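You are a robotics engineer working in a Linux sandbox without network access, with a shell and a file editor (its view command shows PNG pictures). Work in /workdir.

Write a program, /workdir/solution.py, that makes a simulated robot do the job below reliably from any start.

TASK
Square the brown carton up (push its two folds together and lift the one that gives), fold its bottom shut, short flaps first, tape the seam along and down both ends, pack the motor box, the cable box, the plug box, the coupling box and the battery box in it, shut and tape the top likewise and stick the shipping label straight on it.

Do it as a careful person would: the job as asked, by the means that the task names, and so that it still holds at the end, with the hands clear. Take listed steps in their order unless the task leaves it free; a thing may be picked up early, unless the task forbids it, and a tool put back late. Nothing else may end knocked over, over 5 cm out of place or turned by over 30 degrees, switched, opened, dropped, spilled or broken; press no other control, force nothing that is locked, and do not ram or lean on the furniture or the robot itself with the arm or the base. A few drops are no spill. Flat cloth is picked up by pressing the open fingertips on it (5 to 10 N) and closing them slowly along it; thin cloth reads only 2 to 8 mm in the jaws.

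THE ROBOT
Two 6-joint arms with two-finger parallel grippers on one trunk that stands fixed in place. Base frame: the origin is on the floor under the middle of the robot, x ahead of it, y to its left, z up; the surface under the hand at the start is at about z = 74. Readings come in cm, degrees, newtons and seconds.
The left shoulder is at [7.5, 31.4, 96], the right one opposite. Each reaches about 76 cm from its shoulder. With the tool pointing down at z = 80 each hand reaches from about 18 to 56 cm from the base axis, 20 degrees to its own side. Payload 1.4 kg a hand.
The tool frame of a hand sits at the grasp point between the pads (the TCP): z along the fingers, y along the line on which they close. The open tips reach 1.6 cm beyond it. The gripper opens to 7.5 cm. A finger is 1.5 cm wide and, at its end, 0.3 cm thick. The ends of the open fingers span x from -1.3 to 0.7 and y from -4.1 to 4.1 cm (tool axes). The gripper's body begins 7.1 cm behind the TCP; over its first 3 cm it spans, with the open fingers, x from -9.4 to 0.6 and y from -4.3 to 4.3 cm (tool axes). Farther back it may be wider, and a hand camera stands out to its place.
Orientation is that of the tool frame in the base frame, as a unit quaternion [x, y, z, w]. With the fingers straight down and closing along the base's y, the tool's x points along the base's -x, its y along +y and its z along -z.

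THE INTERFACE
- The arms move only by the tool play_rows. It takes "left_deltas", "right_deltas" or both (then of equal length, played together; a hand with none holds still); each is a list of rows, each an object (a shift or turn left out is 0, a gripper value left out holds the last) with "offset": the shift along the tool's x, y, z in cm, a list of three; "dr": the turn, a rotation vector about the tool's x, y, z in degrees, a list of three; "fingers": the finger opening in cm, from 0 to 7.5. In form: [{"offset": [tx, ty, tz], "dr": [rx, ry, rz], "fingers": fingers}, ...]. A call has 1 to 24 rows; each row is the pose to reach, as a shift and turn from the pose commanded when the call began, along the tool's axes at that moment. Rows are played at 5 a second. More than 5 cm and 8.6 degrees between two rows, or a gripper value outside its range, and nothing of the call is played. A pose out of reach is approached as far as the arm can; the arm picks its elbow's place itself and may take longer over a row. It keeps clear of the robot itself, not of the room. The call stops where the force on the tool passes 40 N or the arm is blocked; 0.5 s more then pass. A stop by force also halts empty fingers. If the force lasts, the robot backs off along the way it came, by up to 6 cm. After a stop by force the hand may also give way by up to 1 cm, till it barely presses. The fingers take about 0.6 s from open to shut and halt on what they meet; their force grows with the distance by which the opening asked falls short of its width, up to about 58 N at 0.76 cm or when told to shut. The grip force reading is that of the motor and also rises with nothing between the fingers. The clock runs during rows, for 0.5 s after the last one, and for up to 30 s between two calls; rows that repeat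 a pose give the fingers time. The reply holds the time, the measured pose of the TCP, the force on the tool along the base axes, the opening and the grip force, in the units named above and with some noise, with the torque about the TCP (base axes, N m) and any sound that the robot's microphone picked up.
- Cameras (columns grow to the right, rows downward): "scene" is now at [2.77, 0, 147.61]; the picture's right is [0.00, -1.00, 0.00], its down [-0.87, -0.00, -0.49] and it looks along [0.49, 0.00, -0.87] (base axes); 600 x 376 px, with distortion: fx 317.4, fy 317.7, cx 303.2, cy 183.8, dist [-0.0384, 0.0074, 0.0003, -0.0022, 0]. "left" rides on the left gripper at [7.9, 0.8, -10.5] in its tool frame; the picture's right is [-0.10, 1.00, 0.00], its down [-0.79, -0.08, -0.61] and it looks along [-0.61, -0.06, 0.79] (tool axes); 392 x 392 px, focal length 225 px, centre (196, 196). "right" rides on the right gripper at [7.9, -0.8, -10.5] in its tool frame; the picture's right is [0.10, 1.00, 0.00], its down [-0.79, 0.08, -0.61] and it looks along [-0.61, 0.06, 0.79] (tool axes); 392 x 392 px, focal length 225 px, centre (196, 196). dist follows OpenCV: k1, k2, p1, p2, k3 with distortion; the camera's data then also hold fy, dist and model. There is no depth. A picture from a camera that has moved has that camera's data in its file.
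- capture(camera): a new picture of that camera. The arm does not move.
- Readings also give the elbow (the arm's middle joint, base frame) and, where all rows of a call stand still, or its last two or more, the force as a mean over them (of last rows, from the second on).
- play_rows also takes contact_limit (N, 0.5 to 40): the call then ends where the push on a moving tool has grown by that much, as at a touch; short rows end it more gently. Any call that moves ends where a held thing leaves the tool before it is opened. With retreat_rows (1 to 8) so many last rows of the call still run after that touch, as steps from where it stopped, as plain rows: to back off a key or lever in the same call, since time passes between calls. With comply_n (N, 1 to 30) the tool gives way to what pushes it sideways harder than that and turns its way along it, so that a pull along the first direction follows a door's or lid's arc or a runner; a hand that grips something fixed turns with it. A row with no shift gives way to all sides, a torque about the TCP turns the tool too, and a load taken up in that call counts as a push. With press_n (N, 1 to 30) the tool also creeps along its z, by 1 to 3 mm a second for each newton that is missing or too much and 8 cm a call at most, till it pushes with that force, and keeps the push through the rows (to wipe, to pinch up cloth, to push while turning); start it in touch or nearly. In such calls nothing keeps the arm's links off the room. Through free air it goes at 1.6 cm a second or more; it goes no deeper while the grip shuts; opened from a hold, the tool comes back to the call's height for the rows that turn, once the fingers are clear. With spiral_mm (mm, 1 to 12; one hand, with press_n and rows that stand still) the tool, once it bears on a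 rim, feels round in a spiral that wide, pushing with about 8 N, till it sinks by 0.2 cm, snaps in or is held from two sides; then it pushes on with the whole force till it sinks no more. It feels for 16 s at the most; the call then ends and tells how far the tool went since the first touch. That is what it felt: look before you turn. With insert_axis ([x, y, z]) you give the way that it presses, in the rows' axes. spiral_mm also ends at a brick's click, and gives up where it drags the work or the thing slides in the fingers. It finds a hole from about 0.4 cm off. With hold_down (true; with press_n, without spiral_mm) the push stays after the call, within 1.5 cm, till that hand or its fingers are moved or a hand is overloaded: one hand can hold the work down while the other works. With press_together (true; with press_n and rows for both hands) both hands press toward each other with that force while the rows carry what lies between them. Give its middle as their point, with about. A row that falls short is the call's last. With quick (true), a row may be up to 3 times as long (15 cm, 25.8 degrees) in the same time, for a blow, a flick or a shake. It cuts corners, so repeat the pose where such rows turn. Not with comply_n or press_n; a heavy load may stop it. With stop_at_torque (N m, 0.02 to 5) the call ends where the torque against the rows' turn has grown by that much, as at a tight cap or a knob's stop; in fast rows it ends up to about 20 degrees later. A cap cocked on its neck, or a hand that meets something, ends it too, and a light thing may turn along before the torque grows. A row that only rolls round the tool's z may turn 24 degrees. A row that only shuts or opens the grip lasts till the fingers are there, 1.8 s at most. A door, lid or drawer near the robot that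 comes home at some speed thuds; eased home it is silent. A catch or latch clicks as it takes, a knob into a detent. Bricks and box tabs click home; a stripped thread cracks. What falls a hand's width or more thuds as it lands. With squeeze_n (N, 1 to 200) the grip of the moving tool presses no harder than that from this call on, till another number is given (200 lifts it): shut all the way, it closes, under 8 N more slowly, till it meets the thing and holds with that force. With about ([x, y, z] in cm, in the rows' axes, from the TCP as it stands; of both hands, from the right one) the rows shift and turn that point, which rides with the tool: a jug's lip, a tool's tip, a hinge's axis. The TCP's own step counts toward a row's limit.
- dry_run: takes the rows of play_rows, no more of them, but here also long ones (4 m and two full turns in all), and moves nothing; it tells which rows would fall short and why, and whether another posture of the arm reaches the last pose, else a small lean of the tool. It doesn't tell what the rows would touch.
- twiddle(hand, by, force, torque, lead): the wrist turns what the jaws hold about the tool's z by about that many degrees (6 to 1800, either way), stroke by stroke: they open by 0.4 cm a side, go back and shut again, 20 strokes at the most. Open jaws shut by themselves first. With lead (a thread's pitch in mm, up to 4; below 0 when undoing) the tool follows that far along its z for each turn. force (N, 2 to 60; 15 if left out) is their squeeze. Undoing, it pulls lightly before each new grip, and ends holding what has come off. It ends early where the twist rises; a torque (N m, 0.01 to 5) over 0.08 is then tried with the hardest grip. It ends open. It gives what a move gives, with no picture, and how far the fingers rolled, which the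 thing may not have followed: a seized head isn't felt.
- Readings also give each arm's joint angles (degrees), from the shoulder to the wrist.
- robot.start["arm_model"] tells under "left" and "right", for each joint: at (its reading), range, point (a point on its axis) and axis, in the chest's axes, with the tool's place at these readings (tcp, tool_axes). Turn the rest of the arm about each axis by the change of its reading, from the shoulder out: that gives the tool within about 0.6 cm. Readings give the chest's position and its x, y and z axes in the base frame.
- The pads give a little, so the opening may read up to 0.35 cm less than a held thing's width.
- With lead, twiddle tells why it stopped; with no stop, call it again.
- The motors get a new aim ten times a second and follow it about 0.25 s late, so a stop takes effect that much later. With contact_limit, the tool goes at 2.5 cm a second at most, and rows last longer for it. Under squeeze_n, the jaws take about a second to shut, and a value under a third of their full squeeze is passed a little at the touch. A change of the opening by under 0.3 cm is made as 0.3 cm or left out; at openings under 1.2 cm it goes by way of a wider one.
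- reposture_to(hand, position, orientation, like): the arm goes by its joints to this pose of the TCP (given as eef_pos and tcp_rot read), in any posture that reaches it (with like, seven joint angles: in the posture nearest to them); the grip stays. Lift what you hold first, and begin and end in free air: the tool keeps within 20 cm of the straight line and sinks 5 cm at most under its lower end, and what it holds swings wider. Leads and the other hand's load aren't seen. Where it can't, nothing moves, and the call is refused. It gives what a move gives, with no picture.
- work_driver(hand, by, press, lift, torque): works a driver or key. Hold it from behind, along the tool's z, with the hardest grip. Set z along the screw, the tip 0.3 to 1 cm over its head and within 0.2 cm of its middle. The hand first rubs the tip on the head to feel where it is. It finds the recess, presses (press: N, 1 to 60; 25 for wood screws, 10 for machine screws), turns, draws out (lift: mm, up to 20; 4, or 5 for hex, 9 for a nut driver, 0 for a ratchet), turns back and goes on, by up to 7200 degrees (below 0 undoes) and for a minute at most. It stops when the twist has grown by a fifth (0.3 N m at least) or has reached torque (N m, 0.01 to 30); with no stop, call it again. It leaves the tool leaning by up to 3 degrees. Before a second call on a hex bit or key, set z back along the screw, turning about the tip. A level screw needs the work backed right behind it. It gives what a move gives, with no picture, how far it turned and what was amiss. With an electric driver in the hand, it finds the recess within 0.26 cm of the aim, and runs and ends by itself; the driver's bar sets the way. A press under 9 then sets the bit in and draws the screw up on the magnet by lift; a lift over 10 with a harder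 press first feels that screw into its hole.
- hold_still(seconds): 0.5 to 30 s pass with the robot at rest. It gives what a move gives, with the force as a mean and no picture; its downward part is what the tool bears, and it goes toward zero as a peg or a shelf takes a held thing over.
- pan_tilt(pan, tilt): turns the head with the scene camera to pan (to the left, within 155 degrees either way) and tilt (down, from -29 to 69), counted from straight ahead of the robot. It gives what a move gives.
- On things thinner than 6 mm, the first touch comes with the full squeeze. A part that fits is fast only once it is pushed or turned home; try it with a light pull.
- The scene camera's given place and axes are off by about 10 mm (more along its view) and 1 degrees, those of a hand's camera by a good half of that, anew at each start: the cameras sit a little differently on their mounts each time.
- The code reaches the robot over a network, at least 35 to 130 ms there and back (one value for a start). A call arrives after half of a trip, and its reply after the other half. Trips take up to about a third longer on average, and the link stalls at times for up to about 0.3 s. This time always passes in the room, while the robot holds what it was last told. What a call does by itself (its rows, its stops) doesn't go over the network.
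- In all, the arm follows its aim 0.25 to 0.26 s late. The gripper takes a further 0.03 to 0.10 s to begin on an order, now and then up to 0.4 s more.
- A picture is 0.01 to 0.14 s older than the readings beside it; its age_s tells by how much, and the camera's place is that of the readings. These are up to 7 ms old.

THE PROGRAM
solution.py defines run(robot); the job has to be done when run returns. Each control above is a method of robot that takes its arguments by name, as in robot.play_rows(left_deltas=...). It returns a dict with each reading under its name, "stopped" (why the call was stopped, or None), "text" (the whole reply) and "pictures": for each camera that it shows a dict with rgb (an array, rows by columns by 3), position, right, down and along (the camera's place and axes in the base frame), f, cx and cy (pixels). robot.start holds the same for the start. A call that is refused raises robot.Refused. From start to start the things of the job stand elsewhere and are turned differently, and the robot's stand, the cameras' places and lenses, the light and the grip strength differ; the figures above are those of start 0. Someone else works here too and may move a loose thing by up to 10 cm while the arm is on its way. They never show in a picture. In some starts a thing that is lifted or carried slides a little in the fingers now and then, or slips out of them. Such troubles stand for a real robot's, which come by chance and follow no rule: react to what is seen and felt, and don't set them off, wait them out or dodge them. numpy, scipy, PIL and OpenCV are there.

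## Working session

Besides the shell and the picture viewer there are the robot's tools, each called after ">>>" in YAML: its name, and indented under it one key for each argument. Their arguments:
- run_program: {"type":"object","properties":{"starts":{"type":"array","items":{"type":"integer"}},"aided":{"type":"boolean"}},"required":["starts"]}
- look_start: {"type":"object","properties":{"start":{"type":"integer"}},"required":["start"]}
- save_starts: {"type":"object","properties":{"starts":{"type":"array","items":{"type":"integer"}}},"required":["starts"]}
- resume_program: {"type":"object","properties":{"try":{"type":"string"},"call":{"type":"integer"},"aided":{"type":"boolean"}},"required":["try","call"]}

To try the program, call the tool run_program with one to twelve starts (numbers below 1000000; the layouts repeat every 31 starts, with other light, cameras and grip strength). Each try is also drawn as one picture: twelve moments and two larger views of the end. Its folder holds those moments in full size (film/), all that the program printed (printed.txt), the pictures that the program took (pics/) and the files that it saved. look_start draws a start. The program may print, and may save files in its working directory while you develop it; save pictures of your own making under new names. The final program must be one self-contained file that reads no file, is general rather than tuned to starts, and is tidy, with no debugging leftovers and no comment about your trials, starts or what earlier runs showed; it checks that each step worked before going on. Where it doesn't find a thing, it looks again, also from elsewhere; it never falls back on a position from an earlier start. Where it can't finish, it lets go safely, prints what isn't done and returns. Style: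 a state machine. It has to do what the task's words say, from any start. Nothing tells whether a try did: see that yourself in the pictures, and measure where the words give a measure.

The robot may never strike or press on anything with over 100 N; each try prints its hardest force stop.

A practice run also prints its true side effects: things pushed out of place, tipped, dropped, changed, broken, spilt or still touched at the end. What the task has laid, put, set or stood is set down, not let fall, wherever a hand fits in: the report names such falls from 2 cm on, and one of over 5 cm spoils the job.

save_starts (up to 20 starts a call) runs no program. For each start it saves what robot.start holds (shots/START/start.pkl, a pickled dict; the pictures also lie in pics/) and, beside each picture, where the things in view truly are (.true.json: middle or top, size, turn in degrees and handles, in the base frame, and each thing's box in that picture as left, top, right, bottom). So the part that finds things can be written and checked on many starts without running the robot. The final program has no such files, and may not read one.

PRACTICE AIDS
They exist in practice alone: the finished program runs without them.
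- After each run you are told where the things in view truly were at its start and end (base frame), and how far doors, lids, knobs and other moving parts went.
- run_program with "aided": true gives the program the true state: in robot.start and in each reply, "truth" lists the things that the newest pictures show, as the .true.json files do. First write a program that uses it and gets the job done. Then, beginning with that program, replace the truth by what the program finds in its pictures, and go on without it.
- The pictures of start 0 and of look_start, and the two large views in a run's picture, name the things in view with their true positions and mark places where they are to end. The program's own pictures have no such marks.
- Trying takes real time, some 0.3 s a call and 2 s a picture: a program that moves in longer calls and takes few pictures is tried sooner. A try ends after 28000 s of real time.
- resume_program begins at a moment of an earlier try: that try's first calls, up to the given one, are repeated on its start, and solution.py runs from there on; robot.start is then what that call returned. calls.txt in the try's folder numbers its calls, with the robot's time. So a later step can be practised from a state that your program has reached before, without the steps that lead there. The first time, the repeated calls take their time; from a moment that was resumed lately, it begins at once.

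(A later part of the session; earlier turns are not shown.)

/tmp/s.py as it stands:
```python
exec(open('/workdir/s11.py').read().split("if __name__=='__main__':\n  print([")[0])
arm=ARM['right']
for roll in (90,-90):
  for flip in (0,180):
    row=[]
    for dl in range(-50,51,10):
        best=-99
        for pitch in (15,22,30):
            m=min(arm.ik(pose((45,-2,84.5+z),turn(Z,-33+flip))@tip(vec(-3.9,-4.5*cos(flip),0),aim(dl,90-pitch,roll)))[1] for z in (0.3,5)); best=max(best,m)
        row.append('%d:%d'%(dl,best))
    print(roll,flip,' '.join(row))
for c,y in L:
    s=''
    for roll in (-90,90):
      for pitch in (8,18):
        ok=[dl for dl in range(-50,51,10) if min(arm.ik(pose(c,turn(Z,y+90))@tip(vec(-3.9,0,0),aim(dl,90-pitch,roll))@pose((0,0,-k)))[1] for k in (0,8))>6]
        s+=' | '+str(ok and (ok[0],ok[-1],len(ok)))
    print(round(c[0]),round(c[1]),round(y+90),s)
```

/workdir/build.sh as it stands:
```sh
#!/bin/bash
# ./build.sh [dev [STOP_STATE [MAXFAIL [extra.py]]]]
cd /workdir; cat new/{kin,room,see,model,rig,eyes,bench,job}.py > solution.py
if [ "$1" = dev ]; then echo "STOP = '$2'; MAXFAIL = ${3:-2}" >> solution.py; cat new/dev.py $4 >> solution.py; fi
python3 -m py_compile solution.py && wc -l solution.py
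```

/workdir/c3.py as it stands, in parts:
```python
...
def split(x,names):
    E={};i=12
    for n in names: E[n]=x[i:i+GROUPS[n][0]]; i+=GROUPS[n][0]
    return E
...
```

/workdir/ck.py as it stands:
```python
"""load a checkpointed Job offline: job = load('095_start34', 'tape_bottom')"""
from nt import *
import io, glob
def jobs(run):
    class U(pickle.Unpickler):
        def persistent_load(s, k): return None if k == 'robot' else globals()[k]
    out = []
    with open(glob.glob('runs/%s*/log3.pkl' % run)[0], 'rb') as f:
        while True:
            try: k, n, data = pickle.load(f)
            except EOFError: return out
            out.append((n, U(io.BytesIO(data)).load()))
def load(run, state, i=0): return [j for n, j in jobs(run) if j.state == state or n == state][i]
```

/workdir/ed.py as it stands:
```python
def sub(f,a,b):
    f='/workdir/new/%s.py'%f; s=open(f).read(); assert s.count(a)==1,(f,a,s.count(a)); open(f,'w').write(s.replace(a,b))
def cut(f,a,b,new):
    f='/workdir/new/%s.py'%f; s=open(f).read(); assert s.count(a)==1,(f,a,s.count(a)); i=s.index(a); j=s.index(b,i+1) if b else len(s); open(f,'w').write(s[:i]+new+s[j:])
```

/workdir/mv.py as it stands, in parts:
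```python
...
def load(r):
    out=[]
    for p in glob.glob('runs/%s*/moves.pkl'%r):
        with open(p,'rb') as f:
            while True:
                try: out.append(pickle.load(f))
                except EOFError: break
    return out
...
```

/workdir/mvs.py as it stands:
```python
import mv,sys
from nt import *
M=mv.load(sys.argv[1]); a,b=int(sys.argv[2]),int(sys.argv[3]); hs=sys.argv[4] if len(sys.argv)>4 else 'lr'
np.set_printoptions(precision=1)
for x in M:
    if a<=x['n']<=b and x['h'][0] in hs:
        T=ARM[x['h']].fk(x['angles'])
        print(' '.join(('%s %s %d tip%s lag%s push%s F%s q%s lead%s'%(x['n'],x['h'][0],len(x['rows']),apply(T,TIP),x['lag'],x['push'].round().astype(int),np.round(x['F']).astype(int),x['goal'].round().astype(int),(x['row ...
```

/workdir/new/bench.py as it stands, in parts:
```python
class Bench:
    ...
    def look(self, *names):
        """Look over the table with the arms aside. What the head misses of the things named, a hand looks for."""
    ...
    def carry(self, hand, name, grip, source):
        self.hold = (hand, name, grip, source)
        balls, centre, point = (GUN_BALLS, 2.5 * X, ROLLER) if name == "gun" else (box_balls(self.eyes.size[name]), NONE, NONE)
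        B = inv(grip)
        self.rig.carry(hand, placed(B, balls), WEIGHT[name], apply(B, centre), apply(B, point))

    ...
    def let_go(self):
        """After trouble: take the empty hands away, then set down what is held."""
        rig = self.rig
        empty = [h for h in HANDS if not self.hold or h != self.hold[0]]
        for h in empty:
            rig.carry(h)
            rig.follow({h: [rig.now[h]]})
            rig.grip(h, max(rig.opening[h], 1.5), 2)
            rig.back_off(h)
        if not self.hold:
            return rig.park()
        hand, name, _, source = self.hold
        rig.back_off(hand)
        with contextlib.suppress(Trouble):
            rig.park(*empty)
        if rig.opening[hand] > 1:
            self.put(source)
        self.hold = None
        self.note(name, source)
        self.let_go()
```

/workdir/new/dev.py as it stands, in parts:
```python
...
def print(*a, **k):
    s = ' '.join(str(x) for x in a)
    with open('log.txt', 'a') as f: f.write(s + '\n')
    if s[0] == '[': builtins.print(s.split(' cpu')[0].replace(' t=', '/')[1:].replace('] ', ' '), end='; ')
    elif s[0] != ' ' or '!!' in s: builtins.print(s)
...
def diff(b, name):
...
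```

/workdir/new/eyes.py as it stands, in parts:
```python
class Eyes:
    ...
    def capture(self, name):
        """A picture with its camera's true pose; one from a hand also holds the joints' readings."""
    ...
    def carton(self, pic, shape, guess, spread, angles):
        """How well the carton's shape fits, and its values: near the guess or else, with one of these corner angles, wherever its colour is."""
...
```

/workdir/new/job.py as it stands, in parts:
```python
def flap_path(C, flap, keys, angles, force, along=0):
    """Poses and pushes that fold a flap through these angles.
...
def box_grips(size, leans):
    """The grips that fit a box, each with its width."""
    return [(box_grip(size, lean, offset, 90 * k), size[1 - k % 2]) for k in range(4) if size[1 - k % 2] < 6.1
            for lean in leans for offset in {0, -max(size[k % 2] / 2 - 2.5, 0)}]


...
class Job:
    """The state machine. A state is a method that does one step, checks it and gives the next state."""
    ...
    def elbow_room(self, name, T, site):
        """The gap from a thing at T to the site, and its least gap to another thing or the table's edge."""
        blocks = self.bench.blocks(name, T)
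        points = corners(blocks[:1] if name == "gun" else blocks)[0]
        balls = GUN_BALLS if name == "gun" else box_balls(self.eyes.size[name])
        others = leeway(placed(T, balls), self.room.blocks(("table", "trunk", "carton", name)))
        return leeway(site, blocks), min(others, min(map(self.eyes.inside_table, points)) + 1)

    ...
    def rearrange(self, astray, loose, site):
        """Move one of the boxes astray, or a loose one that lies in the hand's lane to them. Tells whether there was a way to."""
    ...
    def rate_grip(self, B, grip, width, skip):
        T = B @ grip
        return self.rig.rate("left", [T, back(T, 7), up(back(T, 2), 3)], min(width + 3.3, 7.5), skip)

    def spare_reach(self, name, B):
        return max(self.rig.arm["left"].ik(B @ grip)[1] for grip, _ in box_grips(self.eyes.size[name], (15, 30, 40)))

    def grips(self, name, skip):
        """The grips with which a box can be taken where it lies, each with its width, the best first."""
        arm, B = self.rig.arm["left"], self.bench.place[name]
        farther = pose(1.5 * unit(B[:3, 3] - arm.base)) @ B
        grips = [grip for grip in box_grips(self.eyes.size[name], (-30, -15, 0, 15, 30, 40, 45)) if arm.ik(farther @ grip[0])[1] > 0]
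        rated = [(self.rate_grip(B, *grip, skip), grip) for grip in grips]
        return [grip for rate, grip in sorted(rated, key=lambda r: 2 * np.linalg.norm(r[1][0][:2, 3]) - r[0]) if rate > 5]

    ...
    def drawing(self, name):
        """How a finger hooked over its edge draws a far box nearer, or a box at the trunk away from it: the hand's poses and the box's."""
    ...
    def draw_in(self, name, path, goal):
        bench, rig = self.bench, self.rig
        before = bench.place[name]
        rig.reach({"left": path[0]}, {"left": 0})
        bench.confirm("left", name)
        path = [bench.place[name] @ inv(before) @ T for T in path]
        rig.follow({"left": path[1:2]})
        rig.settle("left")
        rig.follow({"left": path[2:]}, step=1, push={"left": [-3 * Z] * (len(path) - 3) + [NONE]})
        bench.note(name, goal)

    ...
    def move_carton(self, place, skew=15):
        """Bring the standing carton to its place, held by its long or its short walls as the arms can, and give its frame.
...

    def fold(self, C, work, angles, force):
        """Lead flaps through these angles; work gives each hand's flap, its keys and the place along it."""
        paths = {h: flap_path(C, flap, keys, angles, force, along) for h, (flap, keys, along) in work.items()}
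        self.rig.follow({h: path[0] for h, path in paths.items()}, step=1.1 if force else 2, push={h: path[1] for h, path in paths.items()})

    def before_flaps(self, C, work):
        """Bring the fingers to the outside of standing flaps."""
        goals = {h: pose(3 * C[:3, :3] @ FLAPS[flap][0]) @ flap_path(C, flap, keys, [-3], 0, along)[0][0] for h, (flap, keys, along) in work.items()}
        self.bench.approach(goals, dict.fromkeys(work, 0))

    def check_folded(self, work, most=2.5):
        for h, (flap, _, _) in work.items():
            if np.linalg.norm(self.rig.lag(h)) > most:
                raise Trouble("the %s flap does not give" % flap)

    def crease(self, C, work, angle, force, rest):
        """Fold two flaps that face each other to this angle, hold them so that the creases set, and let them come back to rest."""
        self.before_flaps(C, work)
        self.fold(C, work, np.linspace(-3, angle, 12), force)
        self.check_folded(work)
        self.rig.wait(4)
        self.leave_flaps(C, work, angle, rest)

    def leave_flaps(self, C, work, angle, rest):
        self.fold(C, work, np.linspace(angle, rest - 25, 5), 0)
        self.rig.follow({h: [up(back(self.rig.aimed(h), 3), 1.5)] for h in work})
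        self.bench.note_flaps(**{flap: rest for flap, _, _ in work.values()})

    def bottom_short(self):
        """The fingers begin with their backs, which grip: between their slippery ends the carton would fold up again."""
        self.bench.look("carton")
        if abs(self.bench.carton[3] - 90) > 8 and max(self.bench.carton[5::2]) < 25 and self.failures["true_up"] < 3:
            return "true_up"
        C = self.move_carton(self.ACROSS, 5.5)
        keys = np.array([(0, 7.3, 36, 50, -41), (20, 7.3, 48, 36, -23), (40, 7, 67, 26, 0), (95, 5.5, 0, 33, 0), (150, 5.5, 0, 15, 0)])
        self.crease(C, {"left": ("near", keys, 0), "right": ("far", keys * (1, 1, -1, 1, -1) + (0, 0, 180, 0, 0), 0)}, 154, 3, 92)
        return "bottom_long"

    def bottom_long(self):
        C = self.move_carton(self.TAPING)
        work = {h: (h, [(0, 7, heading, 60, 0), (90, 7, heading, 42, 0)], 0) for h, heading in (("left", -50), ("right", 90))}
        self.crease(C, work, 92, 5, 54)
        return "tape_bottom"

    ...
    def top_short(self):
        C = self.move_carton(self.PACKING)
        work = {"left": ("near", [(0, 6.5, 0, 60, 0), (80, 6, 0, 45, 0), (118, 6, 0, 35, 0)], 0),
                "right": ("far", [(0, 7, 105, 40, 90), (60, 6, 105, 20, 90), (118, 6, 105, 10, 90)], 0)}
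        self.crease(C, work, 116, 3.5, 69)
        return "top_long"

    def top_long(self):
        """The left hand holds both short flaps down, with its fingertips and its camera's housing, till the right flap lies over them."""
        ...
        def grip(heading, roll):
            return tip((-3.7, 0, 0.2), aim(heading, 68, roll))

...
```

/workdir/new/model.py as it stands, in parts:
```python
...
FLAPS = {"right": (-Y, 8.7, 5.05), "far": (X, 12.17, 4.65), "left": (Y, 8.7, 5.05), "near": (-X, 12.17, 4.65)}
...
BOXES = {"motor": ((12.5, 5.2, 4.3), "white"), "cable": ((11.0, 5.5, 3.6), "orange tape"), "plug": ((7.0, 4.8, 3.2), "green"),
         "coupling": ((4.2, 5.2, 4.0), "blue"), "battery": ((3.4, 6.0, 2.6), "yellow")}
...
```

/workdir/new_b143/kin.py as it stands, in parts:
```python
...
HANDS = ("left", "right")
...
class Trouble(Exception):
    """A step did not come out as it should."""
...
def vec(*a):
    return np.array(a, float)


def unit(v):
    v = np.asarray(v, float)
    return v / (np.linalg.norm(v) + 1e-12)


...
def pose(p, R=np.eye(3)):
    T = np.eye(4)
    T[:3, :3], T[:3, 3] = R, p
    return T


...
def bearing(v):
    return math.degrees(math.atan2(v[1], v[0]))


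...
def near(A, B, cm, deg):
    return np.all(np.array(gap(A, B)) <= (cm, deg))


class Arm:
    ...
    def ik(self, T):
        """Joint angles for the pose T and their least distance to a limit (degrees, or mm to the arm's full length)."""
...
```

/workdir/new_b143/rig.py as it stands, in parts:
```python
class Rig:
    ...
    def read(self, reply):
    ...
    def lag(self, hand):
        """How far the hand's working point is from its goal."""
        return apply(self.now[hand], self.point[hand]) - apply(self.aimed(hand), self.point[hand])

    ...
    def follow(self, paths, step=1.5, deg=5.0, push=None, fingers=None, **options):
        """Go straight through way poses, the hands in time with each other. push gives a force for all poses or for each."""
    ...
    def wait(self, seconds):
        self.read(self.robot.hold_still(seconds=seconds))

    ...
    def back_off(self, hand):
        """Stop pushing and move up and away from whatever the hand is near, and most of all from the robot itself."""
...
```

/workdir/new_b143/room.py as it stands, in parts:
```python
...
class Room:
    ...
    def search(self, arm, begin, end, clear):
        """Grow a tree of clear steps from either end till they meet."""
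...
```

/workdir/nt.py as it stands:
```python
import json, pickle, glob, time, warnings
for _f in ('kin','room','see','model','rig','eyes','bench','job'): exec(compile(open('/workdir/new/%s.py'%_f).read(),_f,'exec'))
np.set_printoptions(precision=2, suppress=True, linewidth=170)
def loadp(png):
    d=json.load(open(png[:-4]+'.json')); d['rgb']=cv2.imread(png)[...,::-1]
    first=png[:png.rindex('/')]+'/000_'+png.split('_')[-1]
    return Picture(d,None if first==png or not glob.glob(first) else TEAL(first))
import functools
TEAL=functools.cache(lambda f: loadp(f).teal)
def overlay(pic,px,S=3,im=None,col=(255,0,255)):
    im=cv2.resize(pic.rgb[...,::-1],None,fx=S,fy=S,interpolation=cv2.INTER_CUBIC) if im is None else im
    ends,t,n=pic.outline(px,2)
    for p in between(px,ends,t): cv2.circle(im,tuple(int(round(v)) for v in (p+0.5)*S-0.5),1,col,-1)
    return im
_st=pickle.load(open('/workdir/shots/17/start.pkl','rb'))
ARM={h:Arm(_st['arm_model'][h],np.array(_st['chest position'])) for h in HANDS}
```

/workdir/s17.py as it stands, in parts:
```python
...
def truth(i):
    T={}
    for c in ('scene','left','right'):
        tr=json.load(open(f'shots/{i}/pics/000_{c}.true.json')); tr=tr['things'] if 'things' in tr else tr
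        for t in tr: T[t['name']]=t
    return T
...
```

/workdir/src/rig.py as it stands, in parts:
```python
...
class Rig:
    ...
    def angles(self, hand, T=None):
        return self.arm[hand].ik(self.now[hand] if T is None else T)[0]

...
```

View /workdir/view/a.png

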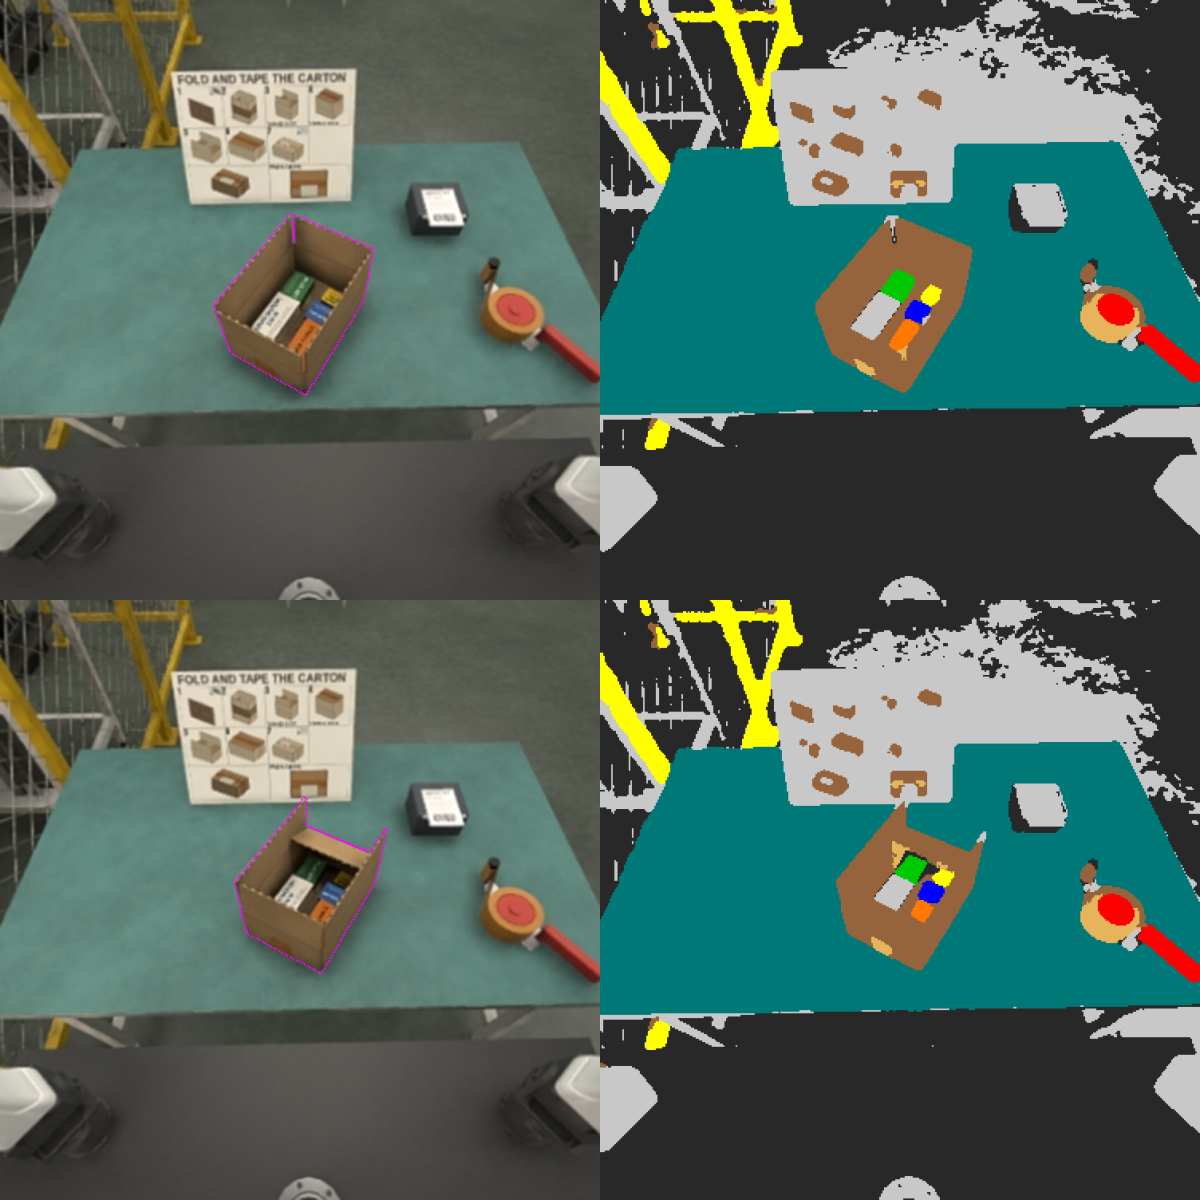

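```bash
cd /workdir; cat mv.py; cat > st_.py <<'E'
import mv,sys,glob,re
from nt import *
np.set_printoptions(precision=1)
for d in sorted(glob.glob('runs/1[34]*')):
    try: L=open(d+'/log.txt').read()
    except: continue
    m=re.search(r'\[(\d+) t=\d+\] top_short.*?\n(.*?)\[(\d+) t=\d+\] top_long.*?\n(.*?)\n',L,re.S)
    if not m: continue
    a,b=int(m[1]),int(m[3])
    M=[x for x in mv.load(d[5:]) if a<x['n']<=b and np.linalg.norm(x['push'])>1 and x['push'][2]<-2.5 and np.linalg.norm(x['push'])<4]
    c=re.findall(r'carton \[(.*?)\]',m[2])
    print(d[5:], ' '.join('%s%.1f F%.0f'%(x['h'][0],np.linalg.norm(x['lag']),np.linalg.norm(x['F'])) for x in M), '|',' '.join(c[-1].split()) if c else '', '|', ' '.join(m[4].split()[2:11]), 'FAIL' if 'Could' in m[2] else '')
E
python3 st_.py
```

```text
import pickle,sys,glob,numpy as np
np.set_printoptions(precision=2,suppress=True,linewidth=170)
def load(r):
    out=[]
    for p in glob.glob('runs/%s*/moves.pkl'%r):
        with open(p,'rb') as f:
            while True:
                try: out.append(pickle.load(f))
                except EOFError: break
    return out
if __name__=='__main__':
    M=load(sys.argv[1])
    for h in ('left','right'):
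        m=[x for x in M if x['h']==h and not np.any(x['push']) and x['load']==0]
        E=np.array([x['rows'][-1]-x['motors'] for x in m]); S=np.array([x['slack'] for x in m])
        print(h,len(m))
        for j in range(6):
            a,b=E[S[:,j]>0.99,j],E[S[:,j]<-0.99,j]
            print(j,'+',len(a),np.percentile(a,(10,30,50,70,90)),'-',len(b),np.percentile(b,(10,30,50,70,90)))
130_start42 l0.2 F5 r0.3 F12 | 42 1 -34 92 1 0 3 1 | [ 42 1 -33 92 0 70 2 69] 
130_start44 l0.1 F4 r0.7 F11 | 42 1 -35 88 1 3 3 0 | [ 42 1 -35 89 0 70 3 69] 
133_start31 l0.3 F5 r0.4 F14 | 42 1 -34 88 2 -1 1 1 | [ 42 1 -34 88 0 68 1 69] 
133_start33 l0.3 F5 r0.3 F14 | 41 1 -33 88 1 1 1 1 | [ 41 1 -33 88 -1 69 1 69] 
133_start34 l0.3 F5 r0.1 F13 | 42 1 -34 90 4 1 1 -2 | [ 42 1 -34 91 2 69 1 69] 
133_start48 l0.2 F5 r0.5 F11 | 42 1 -34 91 1 0 1 0 | [ 42 1 -34 91 0 69 1 69] 
133_start49 l0.4 F5 r0.4 F13 | 42 1 -35 91 -1 -2 3 3 | [ 42 1 -35 91 -2 69 3 69] 
133_start50 l0.3 F4 r0.2 F12 | 42 1 -33 90 1 1 2 1 | [ 42 1 -32 91 0 70 1 69] 
136_start35 l0.2 F5 r0.4 F12 | 42 1 -36 89 2 1 1 0 | [ 42 1 -35 89 -1 69 1 69] 
136_start36 l0.5 F4 r0.2 F10 | 42 0 -37 92 0 -3 2 0 | [ 42 0 -37 92 -1 69 2 69] 
136_start37 l0.4 F5 r0.5 F12 | 42 1 -35 90 2 -1 0 1 | [ 42 1 -35 90 1 69 0 69] 
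136_start39 l0.2 F5 r0.4 F12 | 42 1 -33 89 1 0 2 1 | [ 42 1 -33 89 0 69 2 69] 
136_start43 l0.4 F5 r0.3 F12 | 41 0 -34 91 1 -1 1 0 | [ 42 0 -34 91 0 69 1 69] 
138_start62 l0.4 F5 r0.3 F11 | 42 0 -36 91 1 0 2 -1 | [ 42 0 -36 91 0 69 2 69] 
138_start63 l0.3 F5 r0.5 F12 | 43 0 -34 91 1 1 1 0 | [ 43 0 -34 91 0 69 1 69] 
138_start64 l0.6 F5 r0.7 F14 | 42 0 -34 90 1 0 1 0 | [ 42 0 -34 90 0 69 1 69] 
138_start65 l0.3 F4 r0.3 F13 | 41 1 -35 90 2 0 2 -1 | [ 41 1 -35 90 1 69 2 69] 
138_start68 l0.4 F4 r0.2 F12 | 42 -1 -33 90 2 0 0 0 | [ 42 -1 -32 90 1 69 0 69] 
138_start69 l0.3 F5 r0.3 F12 | 42 0 -32 88 2 1 0 -1 | [ 42 1 -31 89 0 70 0 69] 
138_start70 l0.5 F5 r0.8 F14 | 42 0 -32 88 2 0 1 -2 | [ 43 0 -32 88 0 68 0 69] 
143_start71 l0.4 F5 r0.1 F11 | 42 1 -35 88 2 -2 0 0 | [ 42 1 -34 88 0 69 0 69] 
143_start72 l0.2 F5 r0.2 F11 | 42 1 -35 88 2 -1 1 -1 | [ 42 1 -35 89 0 69 1 69] 
143_start73 l0.3 F5 r0.2 F12 | 42 1 -32 89 1 0 0 0 | [ 42 1 -32 89 0 69 0 69] 
143_start74 l0.3 F4 r0.2 F12 | 42 1 -32 91 1 1 1 0 | [ 42 1 -32 91 -1 70 1 69] 
143_start75 l0.3 F5 r0.3 F12 | 42 1 -34 92 0 0 2 0 | [ 42 1 -33 91 -1 69 2 69] 
143_start76 l3.3 F38 r1.3 F11 l0.2 F6 r1.3 F14 | 43 0 -33 92 0 1 1 4 | [ 43 0 -33 92 0 69 1 69] FAIL
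143_start77 l0.3 F5 r0.1 F13 | 42 1 -32 88 2 2 2 0 | [ 42 1 -32 89 -1 70 1 69] 
143_start79 l0.4 F6 r0.3 F13 | 41 1 -35 89 1 1 2 0 | [ 41 1 -35 89 0 69 1 69] 
143_start80 l0.3 F4 r0.3 F12 | 42 1 -35 92 2 0 2 0 | [ 42 1 -34 92 0 69 1 69] 
146_start100 l0.3 F5 r0.2 F13 | 42 1 -35 91 2 1 1 -1 | [ 42 1 -35 91 0 69 1 69] 
146_start101 l0.3 F4 r0.3 F12 | 41 1 -32 90 2 0 0 0 | [ 41 1 -32 90 1 69 0 69] 
146_start107 l1.9 F30 r1.5 F13 | 42 1 -32 89 2 1 1 0 | [ 46 -2 -31 89 2 69 1 69] 
146_start94 l0.1 F4 r0.2 F13 | 42 1 -35 91 1 1 2 -1 | [ 42 1 -35 91 -1 69 2 69] 
146_start98 l0.3 F5 r0.3 F10 | 42 0 -35 91 1 0 1 -1 | [ 42 0 -35 91 -1 70 1 69] 
146_start99 l0.3 F5 r0.2 F12 | 42 1 -34 90 2 0 2 1 | [ 42 1 -34 90 1 69 2 69] 
```

```bash
cd /workdir && cat > exp/t2.py <<'E'
def patch(job):
    def crease(s, C, work, angle, force, rest):
        s.before_flaps(C, work)
        def say(t):
            s.eyes.capture('scene'); print('T', t, diff(s.bench, 'carton').split(' e', 1)[-1], ' '.join('%s lag%s F%s' % (h[0], C[:3, :3].T @ s.rig.lag(h), (C[:3, :3].T @ vec(*s.rig.robot.last[h + '_force'])).round()) for h in HANDS),
                  {n.split()[2][0] + n.split()[3][0]: t['now'] for n, t in s.rig.robot.truth.items() if 'top flap' in n})
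        say('start')
        for a in (-3, 3, 8, 14, 20, 30, 45, 60):
            s.fold(C, work, [a], force); say(a)
        s.fold(C, work, np.linspace(70, angle, 5), force); say(angle)
        s.rig.wait(4)
        s.leave_flaps(C, work, angle, rest)
    Job.crease = crease
E
./build.sh dev top_long 1 "exp/t2.py"; python3 mvs.py 143_start76 0 9999 | awk '/push\[-?[01] -?[01] -3\]/' | head; grep -n "true\b\|truly" runs/146_start107/printed.txt | head -2
```

```text
2200 solution.py
243 r 2 tip[22.3 15.4 104.8] lag[-1.2 1.7 -2.2] push[-1 0 -3] F[1 -7 -4] q[88 8 117 -19 138 -50] lead[0 0 -3 -2 3 -2]
304 r 2 tip[22.4 16.2 105. ] lag[-1.1 1.5 -2. ] push[-1 0 -3] F[1 -7 -6] q[88 10 114 -18 138 -49] lead[0 0 -3 -2 3 -2]
478 l 25 tip[32.9 5.9 82.9] lag[-2.4 1.6 1.6] push[-1 1 -3] F[-19 13 30] q[43 15 131 -1 96 8] lead[-1 7 1 -6 -1 1]
478 r 25 tip[48. -3.2 81.7] lag[1. -0.8 -0.1] push[1 -1 -3] F[-10 -5 3] q[28 55 57 60 83 46] lead[1 2 0 1 1 0]
504 l 25 tip[36.5 2.8 81.4] lag[0. -0.2 0.1] push[-1 1 -3] F[-3 2 4] q[43 18 126 0 96 8] lead[-1 2 0 5 -1 0]
504 r 25 tip[47. -4.1 81.3] lag[-1.1 -0.4 -0.6] push[1 -1 -3] F[-13 -4 2] q[26 57 55 61 83 45] lead[0 2 -1 -2 3 0]
573 r 2 tip[21.8 16.7 96.7] lag[-1.3 1.5 -2. ] push[-1 0 -3] F[0 -7 -3] q[89 20 123 -37 138 -50] lead[0 0 -2 -2 3 -2]
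627 r 2 tip[21.5 15.8 96.5] lag[-1.3 1.3 -2. ] push[-1 0 -3] F[1 -6 -4] q[89 18 125 -37 139 -49] lead[0 0 -2 -1 3 -2]
```

>>> resume_program:
  try: "146_start107"
  call: 407
  aided: true

```text
start 107: the program ran to its end; ended at 839 s after 31 calls; force stops 0; side effects: none; picture: runs/147_start107/film.png
truly, at the start (base frame, cm): motor box middle [33.0, 41.0, 76.1], turned 28.0 degrees; brown carton inside top [39.5, 8.5, 82.8], turned -90.0 degrees; cable box middle [51.2, 40.8, 75.8], turned 23.0 degrees; plug box middle [66.5, 15.9, 75.6], turned -107.0 degrees; coupling box middle [63.8, 25.2, 76.0], turned 169.0 degrees; battery box middle [40.3, 31.1, 75.3], turned 9.0 degrees; shipping label middle [69.5, -33.0, 81.5], turned -90.0 degrees; brown carton back bottom flap middle [34.6, -8.5, 75.2], turned to 0.0 degrees (shut 90.0, open 0.0); brown carton front bottom flap middle [34.6, 8.5, 74.2], turned to 0.0 degrees (shut 90.0, open 0.0); brown carton left bottom flap middle [35.0, 12.0, 74.9], turned to 0.0 degrees (shut 90.0, open 0.0); brown carton back wall middle [44.0, -8.5, 75.2], turned to 178.0 degrees (shut 90.0, open 0.0); brown carton left wall middle [44.0, 12.0, 74.9], turned to 2.0 degrees (shut 90.0, open 0.0); brown carton back top flap middle [53.4, -8.5, 75.2], turned to 0.0 degrees (shut 90.0, open 0.0); brown carton front top flap middle [53.4, 8.5, 74.2], turned to 0.0 degrees (shut 90.0, open 0.0); brown carton left top flap middle [53.0, 12.0, 74.9], turned to 0.0 degrees (shut 90.0, open 0.0); red tape gun middle [45.4, -35.6, 76.9], turned 10.0 degrees
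truly, at the end (base frame, cm): brown carton middle [42.2, -9.5, 79.2], turned 148.0 degrees; motor box middle [45.9, 3.3, 76.8], turned -31.0 degrees; brown carton inside top [46.8, -2.2, 74.8], turned 148.0 degrees; cable box middle [40.3, -3.1, 76.5], turned -32.0 degrees; plug box middle [54.4, -1.7, 76.3], turned 151.0 degrees; coupling box middle [47.4, -6.4, 76.6], turned 59.0 degrees; battery box middle [51.3, -10.1, 76.0], turned 56.0 degrees; shipping label middle [69.5, -33.0, 81.5], turned -90.0 degrees; brown carton right top flap middle [36.5, 4.3, 88.2], turned to 2.9 degrees (shut 90.0, open 0.0); brown carton front top flap middle [42.2, -9.4, 88.6], turned to 1.4 degrees (shut 90.0, open 0.0); brown carton left top flap middle [53.7, -6.6, 86.0], turned to 60.8 degrees (shut 90.0, open 0.0); brown carton back top flap middle [51.0, 5.4, 88.6], turned to 0.2 degrees (shut 90.0, open 0.0); brown carton right wall middle [36.3, 4.5, 79.2], turned to 88.2 degrees (shut 90.0, open 0.0); brown carton left wall middle [56.9, -8.5, 79.2], turned to 88.2 degrees (shut 90.0, open 0.0); brown carton back wall middle [51.0, 5.4, 79.2], turned to 91.8 degrees (shut 90.0, open 0.0); brown carton right bottom flap middle [40.0, 2.3, 74.5], turned to 89.7 degrees (shut 90.0, open 0.0)
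truly, parts that move: brown carton back bottom flap turns from 90 (shut) to 0 (open) degrees: 0 at the start, 0 to 90.2 on the way, 90 at the end; brown carton front bottom flap turns from 90 (shut) to 0 (open) degrees: 0 at the start, 0 to 90.4 on the way, 90 at the end; brown carton left bottom flap turns from 90 (shut) to 0 (open) degrees: 0 at the start, 0 to 159.6 on the way, 89.7 at the end; brown carton back wall turns from 90 (shut) to 0 (open) degrees: 178 at the start, 45 to 178 on the way, 91.8 at the end; brown carton left wall turns from 90 (shut) to 0 (open) degrees: 2 at the start, 2 to 135 on the way, 88.2 at the end; brown carton back top flap turns from 90 (shut) to 0 (open) degrees: 0 at the start, -0.6 to 4.6 on the way, 0.2 at the end; brown carton front top flap turns from 90 (shut) to 0 (open) degrees: 0 at the start, -1.4 to 2.5 on the way, 1.4 at the end; brown carton left top flap turns from 90 (shut) to 0 (open) degrees: 0 at the start, 0 to 104.4 on the way, 60.8 at the end
408/800 top_short; T start [-0.9  0.1  0. ] 1 tilt0 th88 lb90 rb90 l lag[ 0.1 -0.   0.2] F[ 1. -2.  3.] r lag[ 0.  -0.1  0.1] F[ 0. -0.  2.] {'lt': 0.0, 'rt': -1.5, 'ft': 1.4, 'bt': 0.2}
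T -3 [-0.9  0.1  0. ] 1 tilt0 th88 lb90 rb90 l lag[-0.   0.  -0.1] F[-4. -1. -2.] r lag[ 0.4 -0.1  0. ] F[9. 6. 2.] {'rt': -1.5, 'lt': 2.3, 'ft': 1.4, 'bt': 0.2}
T 3 [-0.9  0.1  0. ] 1 tilt0 th88 lb90 lt7 rb90 l lag[ 0.2 -0.1  0.2] F[-5.  0. -1.] r lag[0.5 0.1 0. ] F[11.  7.  1.] {'rt': 0.9, 'lt': 7.2, 'ft': 1.4, 'bt': 0.2}
T 8 [-0.9  0.1  0. ] 1 tilt0 th88 lb90 lt12 rt4 l lag[ 0.1 -0.2  0.2] F[-6. -1. -2.] r lag[ 0.5  0.  -0.1] F[9. 6. 1.] {'rt': 4.4, 'lt': 11.6, 'ft': 1.4, 'bt': 0.2}
T 14 [-0.9  0.1  0. ] 1 tilt0 th88 lb90 lt18 rt8 l lag[-0.1  0.  -0.2] F[-8. -1. -2.] r lag[ 0.4 -0.  -0.2] F[ 8.  3. -0.] {'rt': 8.2, 'lt': 18.2, 'ft': 1.4, 'bt': 0.2}
T 20 [-0.9  0.1  0. ] 1 tilt0 th88 lb90 lt27 rt11 l lag[-0.5  0.  -0.7] F[-9.  0. -3.] r lag[-0.   0.1 -0.1] F[6. 3. 0.] {'rt': 11.4, 'lt': 26.6, 'ft': 1.4, 'bt': 0.2}
T 30 [-0.9  0.1  0. ] 1 tilt0 th88 lb90 lt34 rt16 l lag[-1.5  0.2 -1.6] F[-11.   1.  -1.] r lag[-0.3  0.1  0.4] F[-1. -4. -0.] {'rt': 15.5, 'lt': 33.8, 'ft': 1.4, 'bt': 0.2}
T 45 [-0.9  0.1  0. ] 1 tilt0 th88 lb90 lt48 rt7 l lag[-3.8  0.5 -3.5] F[-13.  -1.  -1.] r lag[-0.3  0.1 -0. ] F[-3. -8.  1.] {'rt': 7.3, 'lt': 48.4, 'ft': 1.4, 'bt': 0.2}
T 60 [-1.5  0.5  0. ] 1 tilt0 th88 lb90 lt63 rt7 l lag[-4.2  0.6 -3.4] F[-14.  -0.   1.] r lag[ 0.1  0.1 -0.2] F[-3. -9.  0.] {'lt': 62.9, 'rt': 6.9, 'ft': 1.4, 'bt': 0.2}
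T 116 [-4.   2.3  0. ] 1 tilt0 th88 fb90 lb90 lt104 rt12 l lag[-1.8  0.1  1.5] F[-19.   0.  24.] r lag[ 0.9 -0.3 -0.2] F[ -5. -11.   1.] {'rt': 11.9, 'lt': 104.4, 'ft': 1.4}
438/839 top_long;
```

```bash
cd /workdir && cat > e_.py <<'E'
from ed import *
sub('job','''    def fold(self, C, work, angles, force):
        """Lead flaps through these angles; work gives each hand's flap, its keys and the place along it."""
        paths = {h: flap_path(C, flap, keys, angles, force, along) for h, (flap, keys, along) in work.items()}
''','''    def fold(self, C, work, angles, force, extra=None):
        """Lead flaps through these angles; work gives each hand's flap, its keys and the place along it."""
        paths = {h: flap_path(C, flap, keys, angles, force + (extra[h] if extra else 0), along) for h, (flap, keys, along) in work.items()}
''')
cut('job','''    def crease(self, C, work, angle, force, rest):''','''    def leave_flaps(''','''    def crease(self, C, work, angles, force, rest, most=2.5):
        """Fold two flaps that face each other, hold them so that the creases set, and let them come back to rest.

        After each run of angles, a finger that has fallen behind is given more push: else it would slide down its flap."""
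        self.before_flaps(C, work)
        extra = dict.fromkeys(work, 0)
        for run in angles:
            self.fold(C, work, run, force, extra)
            for h, (flap, _, _) in work.items():
                extra[h] = np.clip(extra[h] + 2.5 * self.rig.lag(h) @ C[:3, :3] @ FLAPS[flap][0], 0, 4.5)
        self.check_folded(work, most)
        self.rig.wait(4)
        self.leave_flaps(C, work, angles[-1][-1], rest)

''')
sub('job',''', 0)}, 154, 3, 92)''',''', 0)},
                    [np.linspace(-3, 154, 12)], 3, 92)''')
sub('job','self.crease(C, work, 92, 5, 54)','self.crease(C, work, [np.linspace(-3, 92, 12)], 5, 54)')
sub('job','''[(0, 6.5, 0, 60, 0), (80, 6, 0, 45, 0)''','''[(0, 6.9, 0, 60, 0), (80, 6, 0, 45, 0)''')
sub('job','''        self.crease(C, work, 116, 3.5, 69)
        return "top_long"
''','''        angles = (-3, 8, 15), (20,), (25,), (30,), (37,), (45,), (55, 65), np.linspace(75, 116, 5)
        self.crease(C, work, angles, 3.5 + min(self.failures["top_short"], 2), 69, 1.7)
        if not near(C, self.bench.look("carton"), 2.5, 10):
            raise Trouble("the carton has slid away from the fingers")
        return "top_long"
''')
sub('job','''        bench, rig = self.bench, self.rig
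        C = bench.look("carton")
        right, left = (''','''        bench, rig = self.bench, self.rig
        C = self.move_carton(self.PACKING) if self.failures["top_long"] else bench.look("carton")
        if self.failures["top_long"] > self.failures["top_short"] and max(bench.carton[4::2]) < 25:
            self.failures["top_short"] += 1
            return "top_short"
        right, left = (''')
sub('bench','''            rig.carry(h)
            rig.follow({h: [rig.now[h]]})
            rig.grip(h, max(rig.opening[h], 1.5), 2)
            rig.back_off(h)
''','''            rig.carry(h)
            with contextlib.suppress(Trouble):
                rig.follow({h: [rig.now[h]]})
                rig.grip(h, max(rig.opening[h], 1.5), 2)
            with contextlib.suppress(Trouble):
                rig.back_off(h)
''')
E
python3 e_.py; cat > exp/t2.py <<'E'
def patch(job):
    fold = Job.fold
    def f(s, C, work, angles, force, extra=None):
        fold(s, C, work, angles, force, extra)
        if extra is None: return
        s.eyes.capture('scene'); print('T', round(angles[-1]), diff(s.bench, 'carton').split(' e', 1)[-1].split('tilt')[0], ' '.join('%s %s +%.1f' % (h[0], C[:3, :3].T @ s.rig.lag(h), extra[h]) for h in HANDS),
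                  {n.split()[2][0] + n.split()[3][0]: t['now'] for n, t in s.rig.robot.truth.items() if 'top flap' in n and n.split()[2] in ('left', 'right')})
    Job.fold = f
E
./build.sh dev tape_top 2 "exp/t2.py"; cat > t66.py <<'E'
from ck import *
j=load('146_start96',161)
b=j.bench; name='coupling'; B=b.place[name]; arm=j.rig.arm['left']; base=arm.base
print({k:np.round([*v[:2,3],bearing(v[:3,0])],1).tolist() for k,v in j.bench.place.items()})
site=j.site()
print({n:round(j.elbow_room(n,b.place[n],site)[0],1) for n in BOXES})
print(len(j.grips(name,[name])), len(j.grips(name,BOXES)), j.drawing(name) is None, j.spare_reach(name,B))
farther = pose(1.5 * unit(B[:3, 3] - arm.base)) @ B
for g,w in box_grips(j.eyes.size[name], (-30, -15, 0, 15, 30, 40, 45)):
    m=arm.ik(farther@g)[1]
    if m>-5: print(np.round(g[:3,3],1), np.round(g[:3,2],2), w, round(m,1), round(j.rate_grip(B,g,w,[name]),1), round(j.rate_grip(B,g,w,[name,'carton']),1), round(j.rate_grip(B,g,w,BOXES),1))
b.pick=lambda *a: print('pick',a[1],a[2][:3,2:].T)
b.regauge=lambda *a: None
b.put=lambda S: print('put',S[:3,3],bearing(S[:3,0]))
j.draw_in=lambda *a: print('draw',a[0],a[2][:3,3])
print(j.rearrange({'coupling'},BOXES,site))
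E
python3 t66.py
```

```text
2210 solution.py
{'label': [72.5, -36.9, 35.8], 'cable': [57.4, 31.6, 107.3], 'plug': [29.7, 23.9, 83.2], 'coupling': [59.0, 4.1, 32.8], 'gun': [40.3, -45.7, 36.2], 'motor': [37.2, 38.6, 15.9], 'battery': [53.2, 43.4, -161.9]}
{'motor': np.float64(2.9), 'cable': np.float64(2.3), 'plug': np.float64(0.7), 'coupling': np.float64(-4.7), 'battery': np.float64(4.3)}
0 0 True 43.064232743337186
[0.  0.1 0.7] [-0.   -0.5  -0.87] 4.2 -4.7 3.5 10.9 3.5
[0.  0.  0.5] [-0.   -0.64 -0.77] 4.2 28.3 3.3 24.0 3.3
[0.  0.1 0.5] [-0.   -0.64 -0.77] 4.2 29.1 3.3 24.0 3.3
[0.  0.  0.4] [-0.   -0.71 -0.71] 4.2 44.1 3.1 22.7 3.1
[0.  0.1 0.4] [-0.   -0.71 -0.71] 4.2 44.9 3.1 22.7 3.1
False
```

>>> resume_program:
  try: "146_start107"
  call: 407
  aided: true

```text
start 107: the program ran to its end; ended at 887 s after 52 calls; force stops 0; side effects: none; picture: runs/148_start107/film.png
truly, at the start (base frame, cm): motor box middle [33.0, 41.0, 76.1], turned 28.0 degrees; brown carton inside top [39.5, 8.5, 82.8], turned -90.0 degrees; cable box middle [51.2, 40.8, 75.8], turned 23.0 degrees; plug box middle [66.5, 15.9, 75.6], turned -107.0 degrees; coupling box middle [63.8, 25.2, 76.0], turned 169.0 degrees; battery box middle [40.3, 31.1, 75.3], turned 9.0 degrees; shipping label middle [69.5, -33.0, 81.5], turned -90.0 degrees; brown carton back bottom flap middle [34.6, -8.5, 75.2], turned to 0.0 degrees (shut 90.0, open 0.0); brown carton front bottom flap middle [34.6, 8.5, 74.2], turned to 0.0 degrees (shut 90.0, open 0.0); brown carton left bottom flap middle [35.0, 12.0, 74.9], turned to 0.0 degrees (shut 90.0, open 0.0); brown carton back wall middle [44.0, -8.5, 75.2], turned to 178.0 degrees (shut 90.0, open 0.0); brown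 carton left wall middle [44.0, 12.0, 74.9], turned to 2.0 degrees (shut 90.0, open 0.0); brown carton back top flap middle [53.4, -8.5, 75.2], turned to 0.0 degrees (shut 90.0, open 0.0); brown carton front top flap middle [53.4, 8.5, 74.2], turned to 0.0 degrees (shut 90.0, open 0.0); brown carton left top flap middle [53.0, 12.0, 74.9], turned to 0.0 degrees (shut 90.0, open 0.0); red tape gun middle [45.4, -35.6, 76.9], turned 10.0 degrees
truly, at the end (base frame, cm): brown carton middle [38.0, -6.6, 79.2], turned 148.0 degrees; motor box middle [41.8, 6.1, 76.8], turned -31.0 degrees; plug box middle [50.3, 1.1, 76.3], turned 150.0 degrees; shipping label middle [69.5, -33.0, 81.5], turned -90.0 degrees; brown carton back top flap middle [45.0, 5.5, 87.0], turned to 51.9 degrees (shut 90.0, open 0.0); brown carton front top flap middle [39.8, -3.7, 86.9], turned to 53.1 degrees (shut 90.0, open 0.0); brown carton right top flap middle [35.8, 5.2, 84.0], turned to 88.8 degrees (shut 90.0, open 0.0); brown carton left top flap middle [49.0, -3.5, 84.0], turned to 88.8 degrees (shut 90.0, open 0.0); brown carton back wall middle [46.9, 8.3, 79.2], turned to 91.8 degrees (shut 90.0, open 0.0); brown carton right wall middle [32.1, 7.4, 79.2], turned to 88.2 degrees (shut 90.0, open 0.0); brown carton left wall middle [52.7, -5.7, 79.2], turned to 88.2 degrees (shut 90.0, open 0.0); red tape gun middle [40.2, -45.9, 76.9], turned 35.0 degrees; label feeder middle [72.1, -33.0, 77.7], turned -90.0 degrees
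truly, parts that move: brown carton back bottom flap turns from 90 (shut) to 0 (open) degrees: 0 at the start, 0 to 90 on the way, 90 at the end; brown carton front bottom flap turns from 90 (shut) to 0 (open) degrees: 0 at the start, 0 to 0 on the way, 0 at the end; brown carton left bottom flap turns from 90 (shut) to 0 (open) degrees: 0 at the start, 0 to 89.8 on the way, 89.7 at the end; brown carton back wall turns from 90 (shut) to 0 (open) degrees: 178 at the start, 91.8 to 178 on the way, 91.8 at the end; brown carton left wall turns from 90 (shut) to 0 (open) degrees: 2 at the start, 2 to 88.2 on the way, 88.2 at the end; brown carton back top flap turns from 90 (shut) to 0 (open) degrees: 0 at the start, 0 to 90.3 on the way, 51.9 at the end; brown carton front top flap turns from 90 (shut) to 0 (open) degrees: 0 at the start, 0 to 90.3 on the way, 53.1 at the end; brown carton left top flap turns from 90 (shut) to 0 (open) degrees: 0 at the start, 0 to 120.5 on the way, 88.8 at the end
408/800 top_short; T 15 [-0.9  0.1  0. ] 1  l [-0.1  0.1 -0. ] +0.0 r [0.4 0.3 0.2] +0.0 {'rt': 9.8, 'lt': 18.1}
T 20 [-0.9  0.1  0. ] 1  l [-0.4 -0.  -0.3] +0.2 r [-0.6  0.1 -0. ] +0.9 {'rt': 12.7, 'lt': 30.2}
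T 25 [-0.9  0.1  0. ] 1  l [-0.8  0.  -0.8] +1.2 r [-0.4 -0.1  0. ] +0.0 {'rt': 15.3, 'lt': 31.5}
T 30 [-0.9  0.1  0. ] 1  l [-0.8  0.1 -0.8] +3.1 r [-0.4 -0.   0.2] +0.0 {'rt': 21.8, 'lt': 35.1}
T 37 [-0.9  0.1  0. ] 1  l [-0.6  0.1 -0.8] +4.5 r [-0.3 -0.   0. ] +0.0 {'rt': 31.6, 'lt': 42.1}
T 45 [-0.9  0.1  0. ] 1  l [-0.6  0.  -0.7] +4.5 r [-0.2 -0.  -0.1] +0.0 {'rt': 40.0, 'lt': 48.3}
T 65 [-0.9  0.1  0. ] 1  l [-0.5 -0.  -0.6] +4.5 r [-0.3 -0.1 -0.1] +0.0 {'rt': 68.5, 'lt': 66.0}
T 116 [-0.9  0.1  0. ] 1  l [-0.2  0.  -0.1] +4.5 r [-0.3 -0.3 -0.4] +0.0 {'rt': 123.2, 'lt': 112.3}
437/841 top_long; 459/887 tape_top;
```

View /workdir/runs/146_start96/pics/162_scene.png

```text
The path /workdir/runs/146_start96/pics/162_scene.png does not exist. Please provide a valid path.
```

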